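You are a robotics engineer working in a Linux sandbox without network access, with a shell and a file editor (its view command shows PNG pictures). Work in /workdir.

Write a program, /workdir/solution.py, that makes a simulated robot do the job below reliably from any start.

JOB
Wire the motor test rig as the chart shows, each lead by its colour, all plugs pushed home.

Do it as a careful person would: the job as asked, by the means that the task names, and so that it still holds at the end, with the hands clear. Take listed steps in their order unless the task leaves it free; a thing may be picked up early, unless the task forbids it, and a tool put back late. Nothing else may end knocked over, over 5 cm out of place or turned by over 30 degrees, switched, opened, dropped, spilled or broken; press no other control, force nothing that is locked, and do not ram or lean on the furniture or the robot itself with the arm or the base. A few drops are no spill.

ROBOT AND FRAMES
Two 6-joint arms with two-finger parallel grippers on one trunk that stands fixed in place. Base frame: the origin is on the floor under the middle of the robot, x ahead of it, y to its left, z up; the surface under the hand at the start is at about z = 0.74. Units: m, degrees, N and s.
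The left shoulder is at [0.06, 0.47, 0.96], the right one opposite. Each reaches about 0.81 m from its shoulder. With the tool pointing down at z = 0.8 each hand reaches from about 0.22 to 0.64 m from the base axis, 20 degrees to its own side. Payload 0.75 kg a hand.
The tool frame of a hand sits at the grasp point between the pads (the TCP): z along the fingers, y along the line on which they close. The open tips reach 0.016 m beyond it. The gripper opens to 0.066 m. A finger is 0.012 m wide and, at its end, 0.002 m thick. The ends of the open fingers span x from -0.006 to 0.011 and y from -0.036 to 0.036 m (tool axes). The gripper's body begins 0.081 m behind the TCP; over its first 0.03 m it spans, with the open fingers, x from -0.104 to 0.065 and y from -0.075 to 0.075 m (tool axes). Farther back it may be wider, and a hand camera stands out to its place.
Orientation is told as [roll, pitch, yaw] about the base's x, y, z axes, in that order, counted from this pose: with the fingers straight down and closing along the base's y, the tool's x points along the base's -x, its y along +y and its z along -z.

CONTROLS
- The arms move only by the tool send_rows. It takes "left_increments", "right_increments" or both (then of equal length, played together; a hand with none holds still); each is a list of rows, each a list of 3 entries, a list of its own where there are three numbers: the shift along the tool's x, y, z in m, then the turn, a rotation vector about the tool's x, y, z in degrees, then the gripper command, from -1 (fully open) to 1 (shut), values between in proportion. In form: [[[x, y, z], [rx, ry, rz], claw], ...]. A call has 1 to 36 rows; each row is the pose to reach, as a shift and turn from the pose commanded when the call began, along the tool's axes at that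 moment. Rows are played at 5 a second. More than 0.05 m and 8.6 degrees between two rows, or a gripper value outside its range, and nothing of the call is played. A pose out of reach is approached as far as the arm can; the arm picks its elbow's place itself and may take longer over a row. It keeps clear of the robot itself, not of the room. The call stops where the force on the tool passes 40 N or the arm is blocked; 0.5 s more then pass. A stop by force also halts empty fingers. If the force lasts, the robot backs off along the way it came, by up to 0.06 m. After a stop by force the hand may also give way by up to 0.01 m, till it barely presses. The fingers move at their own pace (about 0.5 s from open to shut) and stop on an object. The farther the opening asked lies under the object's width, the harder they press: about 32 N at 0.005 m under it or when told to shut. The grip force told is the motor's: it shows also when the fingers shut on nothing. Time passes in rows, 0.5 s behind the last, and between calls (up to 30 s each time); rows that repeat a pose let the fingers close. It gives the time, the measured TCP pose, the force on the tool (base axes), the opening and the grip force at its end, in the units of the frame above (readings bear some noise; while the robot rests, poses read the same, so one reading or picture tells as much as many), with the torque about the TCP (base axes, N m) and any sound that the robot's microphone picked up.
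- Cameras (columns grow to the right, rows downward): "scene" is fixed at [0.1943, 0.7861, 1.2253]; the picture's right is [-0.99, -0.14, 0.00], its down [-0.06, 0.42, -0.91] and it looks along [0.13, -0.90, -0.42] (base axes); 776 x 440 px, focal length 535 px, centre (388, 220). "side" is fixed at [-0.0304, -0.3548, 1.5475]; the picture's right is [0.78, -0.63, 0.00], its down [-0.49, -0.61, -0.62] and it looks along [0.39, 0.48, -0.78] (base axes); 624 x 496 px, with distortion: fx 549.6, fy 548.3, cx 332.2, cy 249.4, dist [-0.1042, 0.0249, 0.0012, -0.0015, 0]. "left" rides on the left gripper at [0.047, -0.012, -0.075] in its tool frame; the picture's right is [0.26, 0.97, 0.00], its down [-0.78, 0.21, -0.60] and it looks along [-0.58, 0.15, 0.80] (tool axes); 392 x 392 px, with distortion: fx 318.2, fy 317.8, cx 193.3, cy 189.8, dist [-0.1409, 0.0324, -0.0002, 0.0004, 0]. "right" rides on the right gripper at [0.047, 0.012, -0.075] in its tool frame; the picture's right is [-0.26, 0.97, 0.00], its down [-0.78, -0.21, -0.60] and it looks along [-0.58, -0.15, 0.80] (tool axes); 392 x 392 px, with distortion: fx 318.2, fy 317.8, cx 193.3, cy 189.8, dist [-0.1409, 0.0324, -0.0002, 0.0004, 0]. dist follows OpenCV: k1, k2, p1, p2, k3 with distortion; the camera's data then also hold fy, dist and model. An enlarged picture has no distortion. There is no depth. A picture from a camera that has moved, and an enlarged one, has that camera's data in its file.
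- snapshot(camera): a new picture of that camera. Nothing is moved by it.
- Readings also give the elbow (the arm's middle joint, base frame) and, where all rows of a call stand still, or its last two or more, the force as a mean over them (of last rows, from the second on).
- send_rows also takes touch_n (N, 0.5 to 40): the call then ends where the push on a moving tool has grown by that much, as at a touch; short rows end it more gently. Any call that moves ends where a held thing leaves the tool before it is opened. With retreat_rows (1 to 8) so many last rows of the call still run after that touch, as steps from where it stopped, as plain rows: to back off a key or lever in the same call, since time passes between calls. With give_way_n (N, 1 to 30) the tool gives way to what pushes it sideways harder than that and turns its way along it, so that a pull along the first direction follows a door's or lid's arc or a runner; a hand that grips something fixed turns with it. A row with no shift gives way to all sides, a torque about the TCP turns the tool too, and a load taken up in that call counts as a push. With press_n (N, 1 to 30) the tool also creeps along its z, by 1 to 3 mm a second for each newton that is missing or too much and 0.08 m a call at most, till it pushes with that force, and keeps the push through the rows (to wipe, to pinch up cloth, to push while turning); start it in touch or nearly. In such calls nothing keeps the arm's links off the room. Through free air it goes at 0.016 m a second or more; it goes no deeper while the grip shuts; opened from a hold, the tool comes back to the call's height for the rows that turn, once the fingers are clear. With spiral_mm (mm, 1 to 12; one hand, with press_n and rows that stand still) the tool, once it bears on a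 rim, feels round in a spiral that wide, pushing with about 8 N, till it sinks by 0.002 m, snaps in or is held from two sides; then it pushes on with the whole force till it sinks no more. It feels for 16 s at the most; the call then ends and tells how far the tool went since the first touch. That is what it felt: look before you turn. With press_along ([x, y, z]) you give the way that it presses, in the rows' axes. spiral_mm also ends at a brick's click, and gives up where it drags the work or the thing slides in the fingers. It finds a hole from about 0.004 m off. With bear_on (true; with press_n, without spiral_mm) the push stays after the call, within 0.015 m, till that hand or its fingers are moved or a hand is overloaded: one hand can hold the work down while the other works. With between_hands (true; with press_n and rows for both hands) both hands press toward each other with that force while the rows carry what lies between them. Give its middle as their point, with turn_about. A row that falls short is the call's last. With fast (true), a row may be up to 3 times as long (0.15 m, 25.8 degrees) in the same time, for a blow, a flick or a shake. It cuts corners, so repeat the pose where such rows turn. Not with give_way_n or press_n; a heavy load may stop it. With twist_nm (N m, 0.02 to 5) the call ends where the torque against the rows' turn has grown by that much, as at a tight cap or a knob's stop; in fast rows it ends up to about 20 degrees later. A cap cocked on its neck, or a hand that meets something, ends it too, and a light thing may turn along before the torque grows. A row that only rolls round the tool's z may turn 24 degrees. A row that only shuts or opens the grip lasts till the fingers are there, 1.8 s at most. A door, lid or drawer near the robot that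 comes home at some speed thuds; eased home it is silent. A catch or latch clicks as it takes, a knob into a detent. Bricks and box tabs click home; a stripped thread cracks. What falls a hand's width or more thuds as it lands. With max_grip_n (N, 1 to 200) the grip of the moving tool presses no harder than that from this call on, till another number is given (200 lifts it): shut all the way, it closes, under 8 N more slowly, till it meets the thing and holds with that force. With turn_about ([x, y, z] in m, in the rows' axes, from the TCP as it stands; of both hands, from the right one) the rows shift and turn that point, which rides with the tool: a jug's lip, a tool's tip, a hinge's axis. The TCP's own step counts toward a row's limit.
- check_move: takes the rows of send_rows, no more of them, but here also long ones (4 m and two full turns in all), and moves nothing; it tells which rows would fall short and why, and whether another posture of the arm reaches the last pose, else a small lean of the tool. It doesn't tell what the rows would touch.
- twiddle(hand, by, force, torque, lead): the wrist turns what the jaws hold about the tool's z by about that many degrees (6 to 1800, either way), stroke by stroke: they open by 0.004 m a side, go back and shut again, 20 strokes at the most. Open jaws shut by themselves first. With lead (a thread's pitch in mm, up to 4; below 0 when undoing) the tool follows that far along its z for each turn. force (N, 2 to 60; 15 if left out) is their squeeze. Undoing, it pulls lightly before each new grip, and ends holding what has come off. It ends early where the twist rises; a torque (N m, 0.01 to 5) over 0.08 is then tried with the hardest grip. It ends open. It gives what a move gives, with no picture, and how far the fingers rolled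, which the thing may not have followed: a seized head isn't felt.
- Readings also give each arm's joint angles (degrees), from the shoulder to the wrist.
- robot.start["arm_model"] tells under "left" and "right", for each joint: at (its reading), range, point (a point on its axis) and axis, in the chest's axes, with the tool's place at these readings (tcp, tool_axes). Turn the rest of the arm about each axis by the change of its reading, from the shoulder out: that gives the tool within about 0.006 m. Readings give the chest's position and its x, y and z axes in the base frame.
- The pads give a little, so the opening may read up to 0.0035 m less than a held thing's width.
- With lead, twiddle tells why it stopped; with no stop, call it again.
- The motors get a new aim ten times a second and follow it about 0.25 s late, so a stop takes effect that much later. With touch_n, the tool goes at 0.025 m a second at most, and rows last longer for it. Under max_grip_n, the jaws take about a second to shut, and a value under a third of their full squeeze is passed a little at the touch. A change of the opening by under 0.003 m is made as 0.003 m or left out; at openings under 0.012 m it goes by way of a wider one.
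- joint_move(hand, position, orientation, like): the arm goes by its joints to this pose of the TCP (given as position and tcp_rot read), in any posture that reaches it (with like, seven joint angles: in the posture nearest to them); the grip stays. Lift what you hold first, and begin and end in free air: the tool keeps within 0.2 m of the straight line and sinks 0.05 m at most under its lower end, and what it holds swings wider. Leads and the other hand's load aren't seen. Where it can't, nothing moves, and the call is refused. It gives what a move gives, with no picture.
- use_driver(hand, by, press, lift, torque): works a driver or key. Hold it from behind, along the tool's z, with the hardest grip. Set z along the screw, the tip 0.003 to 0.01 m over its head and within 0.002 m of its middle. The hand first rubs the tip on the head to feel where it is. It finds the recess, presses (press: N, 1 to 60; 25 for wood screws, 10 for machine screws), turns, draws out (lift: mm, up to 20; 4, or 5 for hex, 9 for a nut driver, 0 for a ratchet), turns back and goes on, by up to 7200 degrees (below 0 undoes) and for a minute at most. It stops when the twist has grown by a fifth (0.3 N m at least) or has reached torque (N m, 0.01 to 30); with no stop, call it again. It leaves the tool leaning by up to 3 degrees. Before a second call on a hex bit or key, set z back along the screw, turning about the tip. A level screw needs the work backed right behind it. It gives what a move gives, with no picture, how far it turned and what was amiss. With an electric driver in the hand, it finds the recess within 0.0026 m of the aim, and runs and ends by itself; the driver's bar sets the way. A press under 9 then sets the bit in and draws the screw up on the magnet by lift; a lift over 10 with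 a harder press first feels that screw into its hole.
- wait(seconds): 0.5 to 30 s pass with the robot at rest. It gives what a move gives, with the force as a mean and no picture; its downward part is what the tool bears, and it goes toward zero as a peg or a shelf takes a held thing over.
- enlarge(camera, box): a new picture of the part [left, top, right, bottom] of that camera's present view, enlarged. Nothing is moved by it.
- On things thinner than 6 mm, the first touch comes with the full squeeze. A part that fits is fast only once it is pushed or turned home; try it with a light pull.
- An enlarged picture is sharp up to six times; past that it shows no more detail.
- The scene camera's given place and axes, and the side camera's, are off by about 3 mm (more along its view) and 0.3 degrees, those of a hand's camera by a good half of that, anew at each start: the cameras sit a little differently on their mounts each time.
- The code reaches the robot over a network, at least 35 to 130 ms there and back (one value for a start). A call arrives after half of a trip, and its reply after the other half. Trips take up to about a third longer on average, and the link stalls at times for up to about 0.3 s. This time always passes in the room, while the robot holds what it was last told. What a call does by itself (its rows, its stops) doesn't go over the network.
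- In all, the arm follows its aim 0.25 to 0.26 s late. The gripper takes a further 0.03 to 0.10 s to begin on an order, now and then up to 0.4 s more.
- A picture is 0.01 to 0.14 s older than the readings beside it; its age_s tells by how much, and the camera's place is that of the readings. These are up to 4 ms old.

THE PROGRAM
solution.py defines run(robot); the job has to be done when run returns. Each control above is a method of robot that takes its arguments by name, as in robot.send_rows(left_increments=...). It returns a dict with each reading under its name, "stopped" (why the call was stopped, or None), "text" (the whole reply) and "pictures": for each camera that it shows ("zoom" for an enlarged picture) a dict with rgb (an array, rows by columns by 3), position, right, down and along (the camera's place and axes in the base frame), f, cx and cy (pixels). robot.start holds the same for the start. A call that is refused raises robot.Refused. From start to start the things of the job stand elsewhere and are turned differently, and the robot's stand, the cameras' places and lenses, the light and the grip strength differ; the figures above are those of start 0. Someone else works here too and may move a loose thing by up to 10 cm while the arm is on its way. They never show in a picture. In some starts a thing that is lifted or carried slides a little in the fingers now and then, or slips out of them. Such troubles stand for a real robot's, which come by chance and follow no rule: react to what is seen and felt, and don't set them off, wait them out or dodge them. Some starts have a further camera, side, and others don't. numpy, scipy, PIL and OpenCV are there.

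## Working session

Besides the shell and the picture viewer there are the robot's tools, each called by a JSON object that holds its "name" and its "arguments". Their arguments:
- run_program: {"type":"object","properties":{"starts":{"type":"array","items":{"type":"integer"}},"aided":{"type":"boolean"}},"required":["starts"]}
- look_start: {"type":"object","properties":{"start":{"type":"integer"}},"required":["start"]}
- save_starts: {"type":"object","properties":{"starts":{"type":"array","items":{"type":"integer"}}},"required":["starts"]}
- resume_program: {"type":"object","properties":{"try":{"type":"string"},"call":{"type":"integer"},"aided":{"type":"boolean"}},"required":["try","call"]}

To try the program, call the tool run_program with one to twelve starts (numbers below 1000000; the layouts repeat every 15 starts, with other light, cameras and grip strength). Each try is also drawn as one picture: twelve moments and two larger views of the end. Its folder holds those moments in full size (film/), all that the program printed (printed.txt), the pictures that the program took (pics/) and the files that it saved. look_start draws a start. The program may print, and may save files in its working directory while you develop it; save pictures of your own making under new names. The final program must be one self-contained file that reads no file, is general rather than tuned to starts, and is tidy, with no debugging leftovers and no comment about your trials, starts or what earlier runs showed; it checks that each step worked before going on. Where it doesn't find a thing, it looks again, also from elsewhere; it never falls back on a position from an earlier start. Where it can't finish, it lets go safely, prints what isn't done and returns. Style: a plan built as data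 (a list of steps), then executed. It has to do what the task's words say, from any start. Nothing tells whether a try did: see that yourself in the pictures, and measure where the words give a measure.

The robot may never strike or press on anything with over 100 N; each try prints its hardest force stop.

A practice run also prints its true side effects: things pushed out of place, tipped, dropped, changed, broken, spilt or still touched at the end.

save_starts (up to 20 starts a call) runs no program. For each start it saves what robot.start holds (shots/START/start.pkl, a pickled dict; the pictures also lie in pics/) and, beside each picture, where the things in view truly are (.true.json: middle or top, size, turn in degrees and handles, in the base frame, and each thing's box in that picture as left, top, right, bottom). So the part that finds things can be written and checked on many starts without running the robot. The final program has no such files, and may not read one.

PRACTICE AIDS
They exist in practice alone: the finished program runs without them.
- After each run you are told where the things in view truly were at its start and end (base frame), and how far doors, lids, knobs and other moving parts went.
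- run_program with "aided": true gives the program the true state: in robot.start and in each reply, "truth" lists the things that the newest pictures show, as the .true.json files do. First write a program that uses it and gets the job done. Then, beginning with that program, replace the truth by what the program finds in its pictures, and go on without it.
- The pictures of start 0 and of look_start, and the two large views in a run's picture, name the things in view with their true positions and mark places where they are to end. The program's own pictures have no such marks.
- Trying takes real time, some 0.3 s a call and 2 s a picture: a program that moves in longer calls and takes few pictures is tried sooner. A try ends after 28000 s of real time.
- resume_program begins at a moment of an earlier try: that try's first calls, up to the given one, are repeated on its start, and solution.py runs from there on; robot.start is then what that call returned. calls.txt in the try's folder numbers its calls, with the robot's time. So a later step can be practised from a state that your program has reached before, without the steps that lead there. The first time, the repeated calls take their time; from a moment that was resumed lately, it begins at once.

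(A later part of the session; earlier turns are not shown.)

```bash
cd /workdir && cat src/a_models.py src/b_vision.py
```

```text
"""Wire the motor test rig: four leads, eight banana plugs, each pushed home in its socket.

The arms' readings are some millimetres and degrees off, so all is measured by fitting the
outlines of boxes, sockets, plugs and fingers to the hand cameras' pictures.
Units are metres and radians unless a name or comment says otherwise; poses are 4 x 4 matrices.
"""
from collections import deque, namedtuple
from contextlib import suppress
from itertools import combinations, permutations, product

import cv2
import numpy as np
from numpy.linalg import inv, norm
from scipy.spatial import ConvexHull
from scipy.spatial.transform import Rotation

DEG = np.pi / 180

# The rig, left to right. A box's frame lies at the foot of its front, x pointing into the box.
Box = namedtuple("Box", "along_row width rgb")
BOXES = [Box(0.205, 0.11, (150, 152, 145)), Box(0.0, 0.18, (45, 78, 108)), Box(-0.205, 0.11, (45, 110, 68))]
BOX_DEPTH, BOX_HEIGHT, SOCKET_HEIGHT = 0.075, 0.075, 0.034
SOCKETS = {"0 V": (0, 0.022), "+12 V": (0, -0.022),
           "IN +": (1, 0.066), "IN -": (1, 0.024), "OUT A": (1, -0.024), "OUT B": (1, -0.066),
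           "M 1": (2, 0.022), "M 2": (2, -0.022)}
CHART = {"black": ("0 V", "IN -"), "red": ("+12 V", "IN +"),
         "yellow": ("OUT A", "M 1"), "blue": ("OUT B", "M 2")}
COLOUR_FOR = {name: colour for colour, names in CHART.items() for name in names}
TABLE_Z, TABLE_RGB = 0.74, (125, 160, 148)
PLUG_TINTS = {"black": (-0.09, 0.07), "red": (0.7, -0.05), "yellow": (0.1, -0.6), "blue": (-0.45, 0.5)}

# A plug's frame lies in the middle of its body, x pointing along the pin.
PLUG_HALF, PLUG_NOSE, PLUG_TIP, PLUG_TAIL = 0.006, 0.015, 0.031, -0.025


class Failed(Exception):
    """A step did not work."""


class Misread(Failed):
    """A plug does not lie as it seemed to from above."""


# ---------------------------------------------------------------- poses and shapes

def frame(position=(0, 0, 0), rotation=np.eye(3)):
    pose = np.eye(4)
    pose[:3, :3], pose[:3, 3] = rotation, position
    return pose


def twist(*six):
    """The pose of a shift and a rotation vector."""
    return frame(six[:3], Rotation.from_rotvec(six[3:]).as_matrix())


def gap(start, end):
    """Shift and rotation vector from one pose to another, in the axes that both are given in."""
    return np.r_[end[:3, 3] - start[:3, 3], Rotation.from_matrix(end[:3, :3] @ start[:3, :3].T).as_rotvec()]


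def nudged(pose, step):
    """The pose that lies at this gap from the given one."""
    return frame(pose[:3, 3] + step[:3], Rotation.from_rotvec(step[3:]).as_matrix() @ pose[:3, :3])


def steps_through(poses, shift, turn):
    """Poses along straight lines from the first through the others, at most so far apart."""
    steps = []
    for start, goal in zip(poses, poses[1:]):
        leg = gap(start, goal)
        count = int(np.ceil(max(norm(leg[:3]) / shift, norm(leg[3:]) / turn, 1)))
        steps += [nudged(start, leg * k / count) for k in range(1, count + 1)]
    return steps


def carried(pose, points):
    return points @ pose[:3, :3].T + pose[:3, 3]


def level(x, y, z, yaw=0.0):
    return twist(x, y, z, 0, 0, yaw)


def yaw_of(pose):
    return np.arctan2(pose[1, 0], pose[0, 0])


def leaning(tilt):
    """The tool's pose in a level frame, its fingers tilted from straight down towards that frame's x."""
    return twist(0, 0, 0, 0, np.pi - tilt, 0)


class Shape:
    """A convex solid or flat figure, given by points on it."""

    def __init__(self, points):
        self.points = np.array(points, float)
        self.planes = None
        if np.ptp(self.points, axis=0).min() > 0:
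            self.planes = np.unique(ConvexHull(self.points).equations.round(6), axis=0)

    def distance(self, points):
        """About how far outside this solid the nearest of the points lies."""
        return (points @ self.planes[:, :3].T + self.planes[:, 3]).max(1).min()

    def blocks(self, eye, points, margin):
        """Which of the points this solid, grown by the margin, hides from the eye."""
        height = self.planes[:, :3] @ eye + self.planes[:, 3] - margin
        rate = (points - eye) @ self.planes[:, :3].T
        reach = -height / np.where(np.abs(rate) < 1e-12, 1e-12, rate)
        return np.where(rate < 0, reach, 0).max(1) < np.minimum(np.where(rate >= 0, reach, 1).min(1), 1)


def lattice(low, high, step):
    """Points that fill a block, or a rectangle or line where it has no thickness."""
    sides = [np.linspace(a, b, int(np.ceil(abs(b - a) / step)) + 1) for a, b in zip(low, high)]
    return np.stack(np.meshgrid(*sides), -1).reshape(-1, 3)


def rounded_block(low, high, radius):
    round_, up = np.meshgrid(*[np.linspace(0, np.pi / 2, 5)] * 2)
    octant = np.stack([np.cos(round_) * np.cos(up), np.sin(round_) * np.cos(up), np.sin(up)], -1).reshape(-1, 3)
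    middle, half = np.add(high, low) / 2, np.subtract(high, low) / 2
    return Shape(np.vstack([middle + np.array([i, j, k]) * (half - radius + radius * octant[:21])
                            for i in (-1, 1) for j in (-1, 1) for k in (-1, 1)]))


def turned(profile, sides=16):
    """The figure of revolution about x through these (x, radius) pairs."""
    angles = np.linspace(0, 2 * np.pi, sides, endpoint=False)
    return Shape([(x, r * np.cos(a), r * np.sin(a)) for x, r in profile for a in angles])


BOX_SHAPES = [rounded_block((0, -b.width / 2, 0), (BOX_DEPTH, b.width / 2, BOX_HEIGHT), 0.003) for b in BOXES]
SOCKET_SHAPES = [turned([(0, 0.009)], 48), turned([(0, 0.0023)], 24)]
PLUG_BODY = rounded_block((-PLUG_NOSE, -PLUG_HALF, -PLUG_HALF), (PLUG_NOSE, PLUG_HALF, PLUG_HALF), 0.002)
PLUG_PIN = turned([(PLUG_NOSE, 0.002)] + [(PLUG_TIP - 0.002 + 0.002 * np.sin(a), 0.002 * np.cos(a))
                                          for a in np.linspace(0, 1.5, 5)])
PLUG_SLEEVE = turned([(-PLUG_NOSE, 0.0041), (PLUG_TAIL, 0.0026)])
PLUG_CORD = turned([(PLUG_TAIL, 0.003), (PLUG_TAIL - 0.02, 0.004)], 8)
PLUG_SHAPES = [PLUG_BODY, PLUG_PIN, PLUG_SLEEVE]
PLUG_CORE = lattice((-0.013, -0.004, -0.004), (0.013, 0.004, 0.004), 0.002)

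# What a hand must not touch: a box's front, the fittings on its top, a plug, the stiff start of its cord.
BOX_SKINS = [np.vstack([lattice((0, -b.width / 2, 0), (0, b.width / 2, BOX_HEIGHT), 0.006),
                        lattice((0.015, -b.width / 2, 0.075), (BOX_DEPTH, b.width / 2, 0.105), 0.02)]) for b in BOXES]
PLUG_SKIN = np.vstack([lattice((-PLUG_NOSE, -PLUG_HALF, -PLUG_HALF), (PLUG_NOSE, PLUG_HALF, PLUG_HALF), 0.006),
                       PLUG_SLEEVE.points[::4]])
CORD_SKIN = lattice((PLUG_TAIL - 0.02, -0.002, -0.002), (PLUG_TAIL, 0.002, 0.002), 0.005)

# The finger on the tool's +y side and the slide that carries it, measured from its pad.
FINGER = np.array([(0.0081, 0, 0.017), (-0.0018, 0, 0.017), (0.0081, 0.002, 0.017), (-0.0018, 0.002, 0.017),
                   (0.0209, 0.0066, -0.05), (-0.0259, 0.0066, -0.05), (0.0209, 0.033, -0.05), (-0.0259, 0.033, -0.05)])
SLIDE = np.array([(x, y, z) for y in (0.0095, 0.04)
                  for x, z in ((0.0305, -0.047), (0.0265, -0.037), (0.0, -0.04), (0.0, -0.062), (0.029, -0.062))])
FINGERS = {side: (Shape(FINGER * (1, side, 1)), Shape(SLIDE * (1, side, 1))) for side in (-1, 1)}
FINGER_TIP = np.array([0.003, 0.0, 0.017])
PALM = Shape(np.vstack([lattice((-0.104, -0.075, -0.2), (0.065, 0.075, -0.081), 1),
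                        lattice((0.03, -0.03, -0.068), (0.065, 0.03, -0.068), 1)]))


# ---------------------------------------------------------------- fitting shapes to pictures

def disc(size):
    return cv2.getStructuringElement(cv2.MORPH_ELLIPSE, (size, size))


class View:
    """A picture with its camera."""

    def __init__(self, picture):
        self.rgb = picture["rgb"]
        self.focal = np.array([picture["f"], picture.get("fy", picture["f"])])
        self.centre = np.array([picture["cx"], picture["cy"]])
        self.lens = picture.get("dist", np.zeros(5))
        axes = np.column_stack([picture["right"], picture["down"], picture["along"]])
        self.told = frame(picture["position"], Rotation.from_matrix(axes).as_matrix())
        self.tones = cv2.GaussianBlur(np.sqrt(self.rgb.astype(np.float32) / 255), (0, 0), 0.8)

    def project(self, points):
        """Pixels of points that are given in the camera's frame."""
        x, y = np.moveaxis(points[..., :2] / np.maximum(points[..., 2:], 1e-3), -1, 0)
        k1, k2, p1, p2 = self.lens[:4]
        r2 = np.minimum(x * x + y * y, 1.5)
        gain = 1 + k1 * r2 + k2 * r2 * r2
        return self.centre + self.focal * np.stack([x * gain + 2 * p1 * x * y + p2 * (r2 + 2 * x * x),
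                                                    y * gain + 2 * p2 * x * y + p1 * (r2 + 2 * y * y)], -1)

    def shows(self, pixels, border=2):
        return ((pixels > border) & (pixels < np.array(self.rgb.shape[1::-1]) - 1 - border)).all(-1)

    def sample(self, pixels, image=None):
        return cv2.remap(self.tones if image is None else image, np.clip(pixels, -9, 9999).astype(np.float32),
                         None, cv2.INTER_LINEAR, borderMode=cv2.BORDER_REPLICATE)

    def outline(self, shape, pose, spacing=4):
        """Points along a shape's outline, in its own frame, and the outline's normals in the picture."""
        seen = carried(pose, shape.points)
        if seen[:, 2].min() < 0.005:
            return np.zeros((0, 3)), np.zeros((0, 2))
        flat = (seen[:, :2] / seen[:, 2:] * self.focal).astype(np.float32)
        first = cv2.convexHull(flat, returnPoints=False)[:, 0]
        second = np.roll(first, -1)
        sides = flat[second] - flat[first]
        lengths = norm(sides, axis=1) + 1e-9
        marks = np.r_[0, np.cumsum(lengths)]
        places = np.linspace(0, marks[-1], int(np.clip(marks[-1] / spacing, 12, 500)), endpoint=False)
        k = np.searchsorted(marks, places, side="right") - 1
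        share = (places - marks[k]) / lengths[k]
        share = (share * seen[first[k], 2] / (share * seen[first[k], 2] + (1 - share) * seen[second[k], 2]))[:, None]
        points = shape.points[first[k]] * (1 - share) + shape.points[second[k]] * share
        return points, sides[k, ::-1] * (1, -1) / lengths[k, None]

    def clear_of(self, solids):
        """A mask of the pixels that none of the (shape, pose) solids hides."""
        free = np.ones(self.rgb.shape[:2], np.float32)
        for shape, pose in solids:
            outline = self.project(carried(pose, self.outline(shape, pose)[0]))
            if len(outline):
                cv2.fillPoly(free, [np.round(outline).astype(np.int32)], 0)
        return cv2.erode(free, disc(9))

    def nearest_edges(self, pixels, normals, span):
        """How far along each normal the likeliest edge lies, and how strong it is."""
        steps = np.arange(-span - 1, span + 1.01, 0.5)
        lines = pixels[:, None] + normals[:, None] * steps[:, None]
        across = (normals[:, ::-1] * (1.2, -1.2))[:, None]
        profile = (self.sample(lines - across) + self.sample(lines) + self.sample(lines + across)) / 3
        slope = norm(profile[:, 2:] - profile[:, :-2], axis=-1)
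        before, at, after, steps = slope[:, :-2], slope[:, 1:-1], slope[:, 2:], steps[2:-2]
        merit = np.where((at >= before) & (at >= after), at * np.exp(-(steps / span) ** 2), 0)
        best = np.arange(len(merit)), merit.argmax(1)
        bend = np.minimum(before[best] - 2 * at[best] + after[best], -1e-6)
        return (steps[best[1]] + np.clip(0.25 * (before[best] - after[best]) / bend, -0.5, 0.5),
                np.where(merit[best] > 0, at[best], 0))

    def best_shift(self, pixels, normals, radius):
        """The shift in the picture that lays the most outline on edges running its way."""
        dx, dy = cv2.Sobel(self.tones, -1, 1, 0), cv2.Sobel(self.tones, -1, 0, 1)
        maps = []
        for angle in np.arange(8) * np.pi / 8:
            along = norm(dx * np.cos(angle) + dy * np.sin(angle), axis=-1)
            athwart = norm(dy * np.cos(angle) - dx * np.sin(angle), axis=-1)
            strength = np.clip(along - 0.7 * athwart, 0, 0.15).astype(np.float32)
            maps.append(np.pad(cv2.GaussianBlur(strength, (0, 0), 1.5 + radius / 25), radius))
        size = 2 * radius + 1
        votes = np.zeros((size, size), np.float32)
        kinds = np.round(np.arctan2(normals[:, 1], normals[:, 0]) / np.pi * 8).astype(int) % 8
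        for (u, v), kind in zip(np.round(pixels).astype(int), kinds):
            votes += maps[kind][v:v + size, u:u + size]
        away = np.linspace(-1, 1, size) ** 2
        votes *= 1 - 0.15 * (away + away[:, None])
        return np.array(np.unravel_index(votes.argmax(), votes.shape)[::-1]) - radius


def hidden(points, solids, margin):
    """Which points lie behind any of the (shape, pose) solids, all in the camera's frame."""
    result = np.zeros(len(points), bool)
    for shape, pose in solids:
        back = inv(pose)
        result |= shape.blocks(back[:3, 3], carried(back, points), margin)
    return result


Fit = namedtuple("Fit", "state covariance support counts")


def fit(view, shapes, poses_of, mean, covariance, screens=(), guess=None):
    """Update a Gaussian belief so that the shapes, at poses_of(state) in the camera's frame, meet the edges seen.

    The screens are (shape, pose) solids that may be in the way. For each shape the result also tells
    how many outline points were in view and how many of them found an edge.
    """
    state, information = mean if guess is None else guess, inv(covariance)
    poses = poses_of(state)
    rates = np.array([[gap(a, b) / 1e-6 for a, b in zip(poses, poses_of(state + 1e-6 * unit))]
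                      for unit in np.eye(len(state))])
    result = Fit(mean, covariance, np.zeros(len(shapes)), np.zeros(len(shapes)))
    for span in (None, 9, 6, 4, 3, 3):
        poses = poses_of(state)
        outlines = [view.outline(shape, pose) for shape, pose in zip(shapes, poses)]
        owner = np.concatenate([np.full(len(own), k) for k, (own, _) in enumerate(outlines)])
        points = np.vstack([carried(pose, own) for pose, (own, _) in zip(poses, outlines)])
        normals = np.vstack([own for _, own in outlines])
        keep = view.shows(view.project(points), 4)
        keep[keep] = ~hidden(points[keep], screens, 0.0008)
        for k, shape in enumerate(shapes):
            if shape.planes is not None:
                others = keep & (owner != k)
                keep[others] = ~hidden(points[others], [(shape, poses[k])], -0.0003)
        if keep.sum() < 12:
            return result
        owner, points, normals = owner[keep], points[keep], normals[keep]
        pixels = view.project(points)
        levers = points - np.array(poses)[owner, :3, 3]
        motion = rates[:, owner, :3] + np.cross(rates[:, owner, 3:], levers)
        slopes = ((view.project(points + 1e-6 * motion) - pixels) * normals).sum(-1).T / 1e-6
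        if span is None:
            spread = np.sqrt(np.mean(np.sum(slopes @ covariance * slopes, 1)))
            offsets = normals @ view.best_shift(pixels, normals, int(np.clip(3 * spread, 4, 60)))
            found, scale = np.ones(len(pixels), bool), 1e3
        else:
            offsets, strength = view.nearest_edges(pixels, normals, span)
            found, scale = strength > 0.008, span / 3
        noise = np.maximum(2.0, 0.0005 * view.focal[0] / points[:, 2])
        step = np.zeros(len(state))
        for _ in range(4):
            weighted = slopes.T * (found / (1 + ((offsets - slopes @ step) / scale) ** 2) ** 2 / noise ** 2)
            total = information + weighted @ slopes
            step = np.linalg.solve(total, weighted @ offsets - (information @ (state - mean) if span else 0))
        state = state + step
    good = found & (np.abs(offsets - slopes @ step) < 1.2)
    return Fit(state, inv(total), np.bincount(owner, good, len(shapes)), np.bincount(owner, None, len(shapes)))


def share_found(result, which=slice(None)):
    return result.support[which].sum() / max(result.counts[which].sum(), 1)


def best_fit(view, shapes, poses_of, mean, covariance, screens, tries):
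    """Fit from the mean, and then from other guesses until most of the outline is found."""
    guesses = np.random.default_rng(0).multivariate_normal(mean, covariance, tries - 1)
    best = fit(view, shapes, poses_of, mean, covariance, screens)
    for guess in guesses:
        if share_found(best) > 0.8:
            break
        best = max(best, fit(view, shapes, poses_of, mean, covariance, screens, guess=guess), key=share_found)
    return best


# How far a plug may be from where it is expected, along and about its own axes.
SCANNED = np.array([0.005, 0.002, 0.001, 2 * DEG, 2 * DEG, 7 * DEG])
LYING = np.array([0.004, 0.004, 0.002, 2 * DEG, 2 * DEG, 5 * DEG])
PROPPED = np.array([0.005, 0.004, 0.006, 15 * DEG, 12 * DEG, 6 * DEG])
HELD = np.array([0.003, 0.0005, 0.002, 1.5 * DEG, 5 * DEG, 2 * DEG])
SEATED = np.array([0.001, 0.0003, 0.0003, 15 * DEG, 1.5 * DEG, 1 * DEG])


def fit_plug(view, guess, spread, screens, tries=1, shapes=PLUG_SHAPES):
    """A plug's pose in the camera's frame, near a guess with this spread, and the share of its outline found."""
    result = best_fit(view, shapes, lambda six: [guess @ twist(*six)] * len(shapes), np.zeros(6),
                      np.diag(np.square(spread)), [*screens, (PLUG_CORD, guess)], tries)
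    return guess @ twist(*result.state), share_found(result) * (result.counts.sum() > 30)


def tints(rgb):
    """Colour apart from brightness: the logarithms of red and of blue against green."""
    logs = np.log(np.asarray(rgb, np.float32) + 10)
    return logs[..., (0, 2)] - logs[..., 1:2]


def colour_of(view, plug):
    """The colour of a plug at a pose in the camera's frame, by its darker half, which is free of glare."""
    rgb = view.sample(view.project(carried(plug, PLUG_CORE))[None], view.rgb)[0]
    darker = tints(rgb[rgb.min(1) <= np.median(rgb.min(1))])
    nearest = np.array(list(PLUG_TINTS))[norm(darker[:, None] - list(PLUG_TINTS.values()), axis=2).argmin(1)]
    return max(PLUG_TINTS, key=lambda colour: np.sum(nearest == colour) * (0.3 if colour == "black" else 1))


def find_row(views):
    """Place (x, y, yaw) of the row of boxes whose colours agree best with the pictures, and that agreement.

    Each view comes with the solids that hide a part of it.
    """
    spots, colours = [], []
    for box in BOXES:
        for y in box.along_row + np.linspace(-0.44, 0.44, 6) * box.width:
            spots += [(0, y, 0.01), (0, y, 0.05), (0, y, 0.068), (0.008, y, BOX_HEIGHT), (0.067, y, BOX_HEIGHT)]
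            spots += [(-0.012, y, 0), (-0.03, y, 0)]
            colours += [box.rgb] * 5 + [TABLE_RGB] * 2
    spots, expected = np.array(spots) + (0, 0, TABLE_Z), tints(colours)
    maps = [(view, tints(cv2.GaussianBlur(view.rgb, (0, 0), 2)), view.clear_of(solids)) for view, solids in views]

    def agreement(xs, ys, yaw):
        places = np.stack(np.meshgrid(xs, ys, [0.0]), -1).reshape(-1, 1, 3)
        points = carried(level(0, 0, 0, yaw), spots) + places
        total = np.zeros(len(places))
        for view, image, free in maps:
            pixels = view.project(carried(inv(view.told), points))
            used = (view.shows(pixels) * view.sample(pixels, free))[..., None]
            count = used.sum(1, keepdims=True) + 1e-6
            seen, model = (used * (a - (used * a).sum(1, keepdims=True) / count)
                           for a in (view.sample(pixels, image), expected))
            total += (seen * model).sum((1, 2)) / np.sqrt(
                ((seen ** 2).sum((1, 2)) + 1) * ((expected - expected.mean(0)) ** 2).sum())
        k = total.argmax()
        return total[k] / len(views), places[k, 0, 0], places[k, 0, 1], yaw

    _, x, y, yaw = max(agreement(np.arange(0.3, 0.62, 0.012), np.arange(-0.35, 0.35, 0.012), yaw)
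                       for yaw in np.arange(-24, 25, 3) * DEG)
    near = np.linspace(-0.018, 0.018, 13)
    score, *place = max(agreement(x + near, y + near, yaw + turn) for turn in np.arange(-4, 4.1, 0.5) * DEG)
    return np.array(place), score
```

```bash
cd /workdir && cat src/c_arm.py src/d_bench.py src/e_topview.py
```

```text
# ---------------------------------------------------------------- the arms

JOINTS = [0, 1, 3, 4, 5, 6]                                   # the third listed joint is rigid
PLAY = np.array([0.28, 0.58, 0.38, 0.2, 0.1, 0.25]) * DEG     # how far friction holds each joint behind its aim
STIFFNESS = np.array([83, 290, 228, 55, 105, 21])             # N m per radian that a joint is held off its aim
WIDEST = 0.066
BASE_FRONT, BASE_TOP = 0.185, 0.875                           # what the hand keeps clear of
HAND_REAR = np.array([(0.065, -0.03, -0.085), (0.065, 0.03, -0.085), (0.03, -0.075, -0.06), (0.03, 0.075, -0.06)])


class Arm:
    """One arm, in terms of its own readings."""

    def __init__(self, robot, name):
        self.robot, self.name = robot, name
        self.side = 1 if name == "left" else -1
        model = robot.start["arm_model"][name]
        self.chest = frame(robot.start["chest position"], np.array(robot.start["chest axes"]).T)
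        self.zero, self.limits = (np.radians([model[key][j] for j in JOINTS]) for key in ("at", "range"))
        self.pivots, self.axes = (np.array([model[key][j] for j in JOINTS]) for key in ("point", "axis"))
        self.axes /= norm(self.axes, axis=1, keepdims=True)
        self.flange = frame(model["tcp"], Rotation.from_matrix(np.array(model["tool_axes"]).T).as_matrix())
        self.lag, self.claw, self.snapped = np.zeros(6), -1.0, False
        self.note(robot.start)
        self.told_mount = inv(self.pose) @ View(robot.start["pictures"][name]).told
        self.mount, self.mount_found = self.told_mount, False

    def note(self, reply):
        turn = Rotation.from_euler("xyz", reply[self.name + "_tcp_rot"], degrees=True).as_matrix()
        self.pose = frame(reply[self.name + "_position"], turn @ leaning(0)[:3, :3])
        self.angles = self.solve(self.pose, np.radians(reply[self.name + "_joint angles"])[JOINTS])
        self.width = reply[self.name + "_width"]
        self.force = np.array(reply[self.name + "_contact_force"])

    def chain(self, angles):
        """The tool's pose and the Jacobian at these joint angles."""
        pose, pivots, axes = self.chest, [], []
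        for pivot, axis, turn in zip(self.pivots, self.axes, Rotation.from_rotvec(
                self.axes * (angles - self.zero)[:, None]).as_matrix()):
            pivots.append(carried(pose, pivot))
            axes.append(pose[:3, :3] @ axis)
            pose = pose @ frame(pivot - turn @ pivot, turn)
        pose = pose @ self.flange
        return pose, np.hstack([np.cross(axes, pose[:3, 3] - pivots), axes]).T

    def solve(self, goal, angles=None):
        """Joint angles for a pose, sought from the given ones or else from the usual posture."""
        if angles is None:
            bearing = np.arctan2(self.side * (self.pivots[0, 1] - goal[1, 3]), goal[0, 3] - self.pivots[0, 0])
            roll = bearing + self.side * yaw_of(goal @ inv(leaning(0)))
            angles = self.solve(goal, np.array([bearing, 0.4, 1.8, -0.4, 0.9, roll]))
            if angles[4] < 0:
                angles[3:] = angles[3] + np.pi, -angles[4], angles[5] + np.pi
            angles = (angles + np.pi) % (2 * np.pi) - np.pi
        for _ in range(30):
            pose, jacobian = self.chain(angles)
            step = np.linalg.solve(jacobian.T @ jacobian + 1e-6 * np.eye(6), jacobian.T @ gap(pose, goal))
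            angles = angles + step * min(1, 0.4 / (np.abs(step).max() + 1e-9))
            if np.abs(step).max() < 1e-4:
                break
        return angles

    def ease(self, goal):
        """How far a pose is from joint limits, a straight elbow or wrist and the robot's base; below 0 is too near."""
        angles = self.solve(goal)
        if norm(gap(self.chain(angles)[0], goal)) > 1e-3:
            return -1.0
        room = np.minimum(angles - self.limits[:, 0], self.limits[:, 1] - angles).min()
        x, _, z = carried(goal, HAND_REAR).T
        return min(room - 8 * DEG, angles[2] - 35 * DEG, angles[4] - 8 * DEG, angles[4] * np.cos(angles[3]),
                   10 * np.maximum(x - BASE_FRONT, z - BASE_TOP).min())

    def route(self, *poses):
        """A way through free air by these poses, with the tool stood up where the wrist would come straight."""
        way = steps_through(poses, 0.034, 14 * DEG)
        for k in range(len(way) - 1):
            angles = self.solve(way[k])
            pitch_axis = self.chain(angles * (1, 1, 1, 0, 1, 1))[1][3:, 4]
            way[k] = nudged(way[k], np.r_[0, 0, 0, pitch_axis * max(0, 12 * DEG - angles[4] * np.cos(angles[3]))])
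        return way

    def unwind(self):
        """Bring the wrist back to its usual posture if it has flipped over."""
        if self.angles[4] < 0 or abs(self.angles[3]) > 120 * DEG:
            turn = Rotation.from_matrix((self.pose @ inv(leaning(0)))[:3, :3]).as_euler("xyz", degrees=True)
            usual = np.insert(np.degrees(self.solve(self.pose)), 2, 0)
            self.note(self.robot.joint_move(hand=self.name, position=self.pose[:3, 3].tolist(),
                                            orientation=turn.tolist(), like=usual.tolist()))
            self.lag = np.zeros(6)

    def send(self, rows, **limits):
        reply = self.robot.send_rows(**{self.name + "_increments": rows}, **limits)
        self.note(reply)
        self.snapped |= "snap" in str(reply.get("heard"))
        return reply

    def follow(self, goals, stride=0.025, push=None, **limits):
        """Pass through the poses along straight lines, aiming past the last by what friction holds back.

        With push, a force and a torque at the tool, the aim is such that the arm exerts it at the last pose.
        Tells whether the move ran to its end.
        """
        end = self.solve(goals[-1], self.angles if norm(gap(self.pose, goals[-1])) < 0.3 else None)
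        jacobian = self.chain(end)[1]
        heading = np.linalg.lstsq(jacobian, gap(goals[-2] if len(goals) > 1 else self.pose, goals[-1]), rcond=1e-3)[0]
        firmness = np.clip(np.abs(heading) / (0.12 * DEG) - 0.4, 0, 1)
        lag = (1 - firmness) * np.clip(self.lag, -PLAY, PLAY) + firmness * np.sign(heading) * PLAY
        if push is not None:
            lag = 0.8 * PLAY * np.tanh(np.linalg.lstsq(jacobian, np.r_[push[:3], 0, 0, 0], rcond=1e-3)[0]
                                       / (0.4 * norm(push[:3]))) + jacobian.T @ push / STIFFNESS
        aims = [self.chain(self.angles + self.lag)[0], *goals[:-1], self.chain(end + lag)[0]]
        path = steps_through(aims, stride, 5 * DEG)
        path += path[-1:] * int(np.clip(1 + abs(heading[3]) / (3 * DEG), 1, 5))      # the wrist is slow to settle
        origin, before = aims[0], self.angles
        while path:
            part, path = path[:36], path[36:]
            steps = [gap(np.eye(4), inv(origin) @ pose) for pose in part]
            if self.send([[s[:3].tolist(), np.degrees(s[3:]).tolist(), self.claw] for s in steps], **limits)["stopped"]:
                self.lag = np.zeros(6)
                return False
            origin = part[-1]
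        self.lag = lag + end - self.angles
        if push is None:
            slid = 0.7 * firmness * (np.abs(self.angles - before) > 0.3 * DEG)
            self.lag = slid * lag + (1 - slid) * np.clip(self.lag, -PLAY, PLAY)
        return True

    def set_opening(self, width, at_once=True):
        self.claw = float(np.clip(1 - 2 * width / WIDEST, -1, 1))
        if at_once:
            self.send([[[0, 0, 0], [0, 0, 0], self.claw]] * 3)

    def fingers(self, mount=None):
        """The fingers, then their slides, as (shape, pose) in the camera's frame."""
        eye = inv(self.mount if mount is None else mount)
        return [(FINGERS[side][part], eye @ level(0, side * self.width / 2, 0)) for part in (0, 1) for side in (-1, 1)]

    def look(self, around=None, size=0):
        """A picture by the hand's camera: whole, or enlarged about a point in the camera's frame."""
        if around is None:
            return View(self.robot.snapshot(camera=self.name)["pictures"][self.name])
        whole = View(self.robot.start["pictures"][self.name])
        corner = np.clip(whole.project(around) - size / 2, 0, np.array(whole.rgb.shape[1::-1]) - size)
        box = [int(v) for v in (*corner, *(corner + size))]
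        return View(self.robot.enlarge(camera=self.name, box=box)["pictures"]["zoom"])

    def find_mount(self):
        """Measure where the camera sits on the hand by how it sees the fingers."""
        view, best = self.look(), None
        for start in np.array([(0, 0, 0), (0.002, 0, 0.002), (-0.002, 0, -0.002)]):
            result = fit(view, [shape for shape, _ in self.fingers()[:2]],
                         lambda shift: [pose for _, pose in self.fingers(frame(shift) @ self.told_mount)[:2]],
                         np.zeros(3), np.eye(3) * 0.003 ** 2, self.fingers()[2:], guess=start)
            if best is None or share_found(result) > share_found(best):
                best = result
        if share_found(best) > 0.6:
            self.mount, self.mount_found = frame(best.state) @ self.told_mount, True


# ---------------------------------------------------------------- where things truly are

class Bench:
    """A joint belief about the boxes' places, the table's height and the errors of both arms' readings.

    The state holds (x, y, yaw) for each box, the table's height, and for each arm six joint offsets
    and six numbers for the error that these leave, which fades as the arm moves on.
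    Poses are given out in the rig's frame, which is that of the middle box.
    """

    DRIFT = np.array([0.0012] * 3 + [0.35 * DEG] * 3)

    def __init__(self, arms, row):
        x, y, yaw = row
        self.state, self.covariance = np.zeros(34), np.zeros((34, 34))
        self.state[:10] = [v for b in BOXES
                           for v in (x - b.along_row * np.sin(yaw), y + b.along_row * np.cos(yaw), yaw)] + [TABLE_Z]
        shared = np.vstack([[[1, 0, -b.along_row], [0, 1, 0], [0, 0, 1]] for b in BOXES]) * (0.015, 0.02, 3 * DEG)
        own = [0.002, 0.002, 0.7 * DEG] * 3 + [0.003] + [*np.array([1, 1, 1, 2.5, 2.5, 2.5]) * DEG, *self.DRIFT] * 2
        self.covariance[:9, :9] = shared @ shared.T
        self.covariance += np.diag(np.square(own))
        self.slots = {arm.name: 10 + 12 * k for k, arm in enumerate(arms)}
        self.last_seen_at = {arm.name: arm.pose for arm in arms}
        self.filled = set()

    @staticmethod
    def placed(index, state):
        """A box's pose in the base frame."""
        return level(*state[3 * index:3 * index + 2], state[9], state[3 * index + 2])

    @property
    def rig(self):
        return self.placed(1, self.state)

    def box(self, index):
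        return inv(self.rig) @ self.placed(index, self.state)

    def socket(self, name):
        index, offset = SOCKETS[name]
        return self.box(index) @ level(0, offset, SOCKET_HEIGHT)

    def seat(self, name):
        """The pose of a plug that is home in a socket."""
        return self.socket(name) @ level(-PLUG_NOSE, 0, 0)

    def seated_solids(self, camera, but=None):
        """The plugs in the sockets, as (shape, pose) in the camera's frame."""
        return [(shape, inv(camera) @ self.seat(name)) for name in self.filled - {but}
                for shape in (PLUG_BODY, PLUG_SLEEVE, PLUG_CORD)]

    def room(self, tool, opening, plug_skin=PLUG_SKIN):
        """How far a hand at this pose stays from the boxes and the plugs in them."""
        points = np.vstack([carried(self.box(index), skin) for index, skin in enumerate(BOX_SKINS)]
                           + [carried(self.seat(name), plug_skin) for name in self.filled])
        parts = [(PALM, tool)] + [(shape, tool @ level(0, side * opening / 2, 0))
                                  for side in (-1, 1) for shape in FINGERS[side]]
        return min(shape.distance(carried(inv(pose), points)) for shape, pose in parts)

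    def kept_share(self, arm, pose):
        way = gap(self.last_seen_at[arm.name], pose)
        return 0.98 * np.exp(-norm(way[:3]) / 0.25 - norm(way[3:]) / 1.0)

    def error(self, arm, pose, angles):
        slot = self.slots[arm.name]
        return (arm.chain(angles)[1] @ self.state[slot:slot + 6]
                + self.kept_share(arm, pose) * self.state[slot + 6:slot + 12])

    def tool(self, arm, view=None):
        """Where the arm's tool truly is, or was for a picture just taken."""
        pose = arm.pose if view is None else view.told @ inv(arm.told_mount)
        return inv(self.rig) @ nudged(pose, self.error(arm, pose, arm.angles))

    def reading_for(self, arm, goal):
        """What the arm will read when its tool truly is at the goal."""
        reading = goal = self.rig @ goal
        angles = arm.angles if norm(gap(arm.pose, goal)) < 0.3 else None
        for _ in range(2):
            angles = arm.solve(reading, angles)
            reading = nudged(goal, -self.error(arm, reading, angles))
        return reading

    def sight(self, arm, view, screens=(), tries=1, needed=0.62):
        """Learn from the boxes and sockets in a hand camera's picture; returns the fit if it was good."""
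        slot, pose = self.slots[arm.name], view.told @ inv(arm.told_mount)
        drift, kept = slice(slot + 6, slot + 12), self.kept_share(arm, pose)
        self.state[drift] *= kept
        self.covariance[drift] *= kept
        self.covariance[:, drift] *= kept
        self.covariance[drift, drift] += np.diag(self.DRIFT ** 2 * (1 - kept ** 2))
        self.last_seen_at[arm.name] = pose
        jacobian = arm.chain(arm.angles)[1]
        marks = [(index, level(-0.0002, offset, SOCKET_HEIGHT)) for index, offset in SOCKETS.values()]

        def poses_of(state):
            eye = inv(nudged(pose, jacobian @ state[slot:slot + 6] + state[drift]) @ arm.mount)
            boxes = [eye @ self.placed(index, state) for index in range(len(BOXES))]
            return boxes + [boxes[index] @ mark for index, mark in marks for _ in SOCKET_SHAPES]

        result = best_fit(view, BOX_SHAPES + SOCKET_SHAPES * len(SOCKETS), poses_of, self.state, self.covariance,
                          arm.fingers() + list(screens), tries)
        if share_found(result) < needed or result.support.sum() < 15:
            return None
        self.state, self.covariance = result.state, result.covariance
        return result


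# ---------------------------------------------------------------- the leads on the table

Sighting = namedtuple("Sighting", "view camera solids")
Layer = namedtuple("Layer", "sighting seen cores wide")
CORD_STEP = 0.014


def ramp(value, low, high):
    return np.clip((value - low) / (high - low), 0, 1)


def patch(x0, x1, y0, y1):
    return lattice((x0, y0, 0), (x1, y1, 0), 0.002)


def likeness(rgb, ground):
    """How much each pixel looks like each lead, from 0 to 1, where the bare mat would have the ground's colour."""
    red, blue = np.moveaxis(tints(rgb) - tints(ground), -1, 0)
    chroma, hue = np.hypot(red, blue), np.degrees(np.arctan2(blue, red))
    darker = np.log((ground[..., 1] + 10.0) / (rgb[..., 1] + 10.0))
    glaring = ramp(chroma, 0.1, 0.16) * ramp(np.abs(hue + 45), 45, 35) * ramp(darker, 0.06, 0)
    like = {"red": ramp(chroma, 0.3, 0.5) * ramp(np.abs(hue - 3), 30, 20),
            "yellow": np.maximum(ramp(chroma, 0.18, 0.32) * ramp(np.abs(hue + 70), 40, 30), glaring),
            "blue": ramp(chroma, 0.15, 0.3) * ramp(np.abs(hue - 105), 35, 22)}
    grey = ramp(chroma, 0.07, 0.13) * ramp(np.abs(hue - 32), 35, 25) * ramp(darker, 0.02, 0.12)
    dark = ramp(darker + np.minimum(red, darker), 0.27, 0.47)
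    like["black"] = np.maximum(dark, grey) * ramp(sum(like.values()), 0.7, 0.3)
    return {colour: values.astype(np.float32) for colour, values in like.items()}


def find_mat(rgb, seen, xs):
    """Which cells of a picture from above lie on the mat, and the colour that the bare mat has in each."""
    usual = np.median(rgb[seen], 0)
    stain = norm(tints(rgb) - tints(usual), axis=-1)
    bare = (stain < 0.14) & (rgb[..., 1] > 0.4 * usual[1]) | ~seen
    edge = xs[(xs < -0.2) & ((~bare).sum(0) > 0.7 * seen.sum(0) + 3)].max(initial=-1)
    bare = cv2.morphologyEx(bare.astype(np.uint8), cv2.MORPH_OPEN, disc(7))
    mat = seen & (xs > edge + 0.004) & (cv2.morphologyEx(bare, cv2.MORPH_CLOSE, disc(33)) > 0)
    plain = (mat & (cv2.dilate(stain, disc(3)) < 0.25))[..., None]
    around = cv2.GaussianBlur((np.dstack([rgb, mat]) * plain).astype(np.float32), (0, 0), 8)
    return mat, cv2.medianBlur(np.where(plain, rgb, around[..., :3] / (around[..., 3:] + 1e-6)).astype(np.uint8), 33)


def breaks(mask):
    """The cells that lie between two pieces of a mask."""
    count, labels, stats, _ = cv2.connectedComponentsWithStats(mask.astype(np.uint8), connectivity=4)
    return sum(cv2.dilate((labels == k).astype(np.uint8), disc(13)) for k in range(1, count) if stats[k, -1] > 20) > 1


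class TopView:
    """The table before the boxes as seen from above, pieced together from the hand cameras' pictures."""

    CELL, CORNER = 0.0015, np.array([-0.35, -0.45])

    def __init__(self):
        xs, ys = np.meshgrid(np.arange(self.CORNER[0], 0.04, self.CELL), np.arange(self.CORNER[1], 0.45, self.CELL))
        self.points = np.stack([xs, ys, np.full(xs.shape, PLUG_HALF)], -1)
        self.layers, self.maps = [], dict.fromkeys(CHART, np.zeros(xs.shape, np.float32))
        self.sums = {colour: np.zeros((2, *xs.shape), np.float32) for colour in CHART}

    def add(self, sighting):
        """Take in a picture, less what the solids in it hide."""
        view, camera, solids = sighting
        points = carried(inv(camera), self.points)
        pixels = view.project(points)
        seen = view.shows(pixels) & (points[..., 2] > 0.01) & (view.sample(pixels, view.clear_of(solids)) > 0.99)
        if not seen.any():
            return
        rgb = view.sample(pixels, cv2.GaussianBlur(view.rgb, (0, 0), 0.7))
        mat, ground = find_mat(rgb, seen, self.points[0, :, 0])
        rgb = np.where(mat[..., None], rgb, ground)
        likes, vivid, cores, wide = likeness(rgb, ground), np.ptp(rgb / (ground + 1.0), axis=-1), {}, {}
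        for colour, like in likes.items():
            others = sum(values for other, values in likes.items() if other not in (colour, "black"))
            weight = seen * ramp(cv2.dilate(others, np.ones((5, 5))), 0.7, 0.3)
            cores[colour] = like * weight * mat > 0.5
            if colour != "black" and cores[colour].any():
                cores[colour] &= vivid > 0.6 * np.median(vivid[cores[colour]])
            # Closing fills in the tops of plugs where glare has washed their colour out.
            filled = cv2.morphologyEx(like * weight * mat, cv2.MORPH_CLOSE, disc(7))
            self.sums[colour] += filled, np.maximum(weight, filled)
            self.maps[colour] = self.sums[colour][0] / np.maximum(self.sums[colour][1], 1)
            wide[colour] = cv2.dilate(filled if colour == "black" else np.maximum(filled, like * mat), np.ones((3, 3)))
        self.layers.append(Layer(sighting, seen.astype(np.float32), cores, wide))

    def read(self, image, points):
        """A map's values at rows of points."""
        cells = (points[..., :2] - self.CORNER) / self.CELL
        return cv2.remap(image, cells.astype(np.float32), None, cv2.INTER_LINEAR)

    def share(self, colours, pose, *rectangle):
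        """How much of a rectangle in the frame of a pose is taken up by leads of these colours."""
        return sum(self.read(self.maps[colour], carried(pose, patch(*rectangle))[None]).mean() for colour in colours)

    def risk(self, but, points, filled):
        """For each row of points in space, how likely a lead other than the given one runs through any of them.

        A lead can only be where every picture that shows the place has its colour, and near the boxes
        not low down if its sockets are filled.
        """
        high = points[..., 2] > 0.018 * ramp(points[..., 0], -0.11, -0.085)
        least = {colour: 2.0 * (high | (not filled.issuperset(CHART[colour]))) for colour in CHART if colour != but}
        for layer in self.layers:
            eye = layer.sighting.camera[:3, 3]
            below = eye + (points - eye) * (eye[2] - PLUG_HALF) / (eye[2] - points[..., 2:])
            seen = self.read(layer.seen, below) > 0.9
            for colour, values in least.items():
                values[seen] = np.minimum(values, self.read(layer.wide[colour], below))[seen]
        worst = np.max(list(least.values()), 0)
        return np.sort(np.where(worst > 1, 0.3, worst), 1)[:, -4:].mean(1)

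    def cord(self, colour, plug):
        """Poses along the cord behind a plug, CORD_STEP apart, with how plainly it lies on the table at each."""
        here, trail = plug @ level(PLUG_TAIL, 0, 0), []
        for _ in range(7):
            here = max((here @ level(0, 0, 0, turn * DEG) for turn in sorted(range(-36, 37, 4), key=abs)),
                       key=lambda pose: self.share([colour], pose, -0.022, -0.004, -0.001, 0.001))
            here = here @ level(-CORD_STEP, 0, 0)
            trail.append((here, self.share([colour], here, -0.006, 0.006, 0, 0)))
        return trail

    def crossings(self):
        """The pairs of leads of which the first runs over the second.

        The lower lead is seen broken there. So is the black one beside any colour, so its breaks count for less.
        """
        votes = {(upper, lower): (1 if lower == "black" else 2) * sum(
            (breaks(layer.cores[lower]) & layer.cores[upper]).any() for layer in self.layers)
            for upper, lower in permutations(CHART, 2)}
        log("over", {k: int(v) for k, v in votes.items() if v})  # dev
        return {pair for pair in votes if votes[pair] > votes[pair[::-1]]}

    def blobs(self, colour, count, doubted=()):
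        """Poses and scores of the patches of a colour that are most like a lying plug, at most so many.

        Patches score less where they agree with doubted poses.
        """
        image = self.maps[colour]
        thick = cv2.GaussianBlur(image, (0, 0), 0.003 / self.CELL)
        spots = self.points[thick > max(0.35, np.sort(thick, None)[-2000])]
        if not len(spots):
            return []
        headings, scores = np.arange(-180, 180, 4) * DEG, []
        near_cord = cv2.dilate(np.maximum(image, 0.5 * np.max(list(self.maps.values()), 0)), disc(9))
        for heading in headings:
            def cover(*rectangle, of=image):
                return self.read(of, spots[:, None] + carried(level(0, 0, 0, heading), patch(*rectangle))).mean(1)

            corners = [cover(0, end * 0.015, side * 0.003, side * 0.005) for end in (-1, 1) for side in (-1, 1)]
            bare = (cover(-0.014, 0.014, 0.011, 0.013) + cover(-0.014, 0.014, -0.013, -0.011)
                    + cover(-0.03, -0.018, 0.006, 0.008) + cover(-0.03, -0.018, -0.008, -0.006)
                    + 2 * cover(0.018, 0.026, -0.005, 0.005))
            doubt = sum((norm(spots - pose[:3, 3], axis=1) < 0.02) * (np.cos(heading - yaw_of(pose)) > 0)
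                        for pose in doubted)
            tail = 0.2 * cover(-0.036, -0.016, -0.001, 0.001) + 0.15 * cover(-0.062, -0.042, 0, 0, of=near_cord) - 0.05
            scores.append((0.6 * np.mean(corners, 0) + 0.4 * np.min(corners, 0) + tail - 0.2 * bare)
                          * (0.6 + 0.4 * 0.6 ** doubt))
        scores, found = np.array(scores), []
        while len(found) < count and scores.max() > 0.35:
            turn, spot = np.unravel_index(scores.argmax(), scores.shape)
            found.append((level(*spots[spot], headings[turn]), scores.max()))
            x, y, _ = carried(inv(found[-1][0]), spots).T
            scores[:, (np.abs(x + 0.005) < 0.03) & (np.abs(y) < 0.009)] = 0
        return found

    def plugs(self, colour, count, doubted=()):
        """Poses and scores of the likeliest lying plugs of a colour, judged by both their patch and their outline."""
        found = []
        for blob, score in self.blobs(colour, count + 2, doubted):
            fits = [(0.3, blob)]
            for (view, camera, solids), seen, _, _ in self.layers:
                in_view = self.read(seen, carried(blob, PLUG_SKIN)[None]).mean() > 0.7
                if in_view and max(share for share, _ in fits) < 0.8:
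                    pose, share = fit_plug(view, inv(camera) @ blob, SCANNED, solids, tries=6 if score > 0.55 else 1)
                    fits.append((share, camera @ pose))
            share, pose = max(fits, key=lambda pair: pair[0])
            log("   cand", colour, mm(blob[:2, 3]), "%.0f blob %.2f" % (yaw_of(blob) / DEG, score), np.round([f[0] for f in fits[1:]], 2), truth_gap(pose, colour))  # dev
            found.append((level(*pose[:2, 3], PLUG_HALF, yaw_of(pose)), 0.6 * score + 0.4 * share))
        return sorted(found, key=lambda pair: -pair[1])[:count]
```

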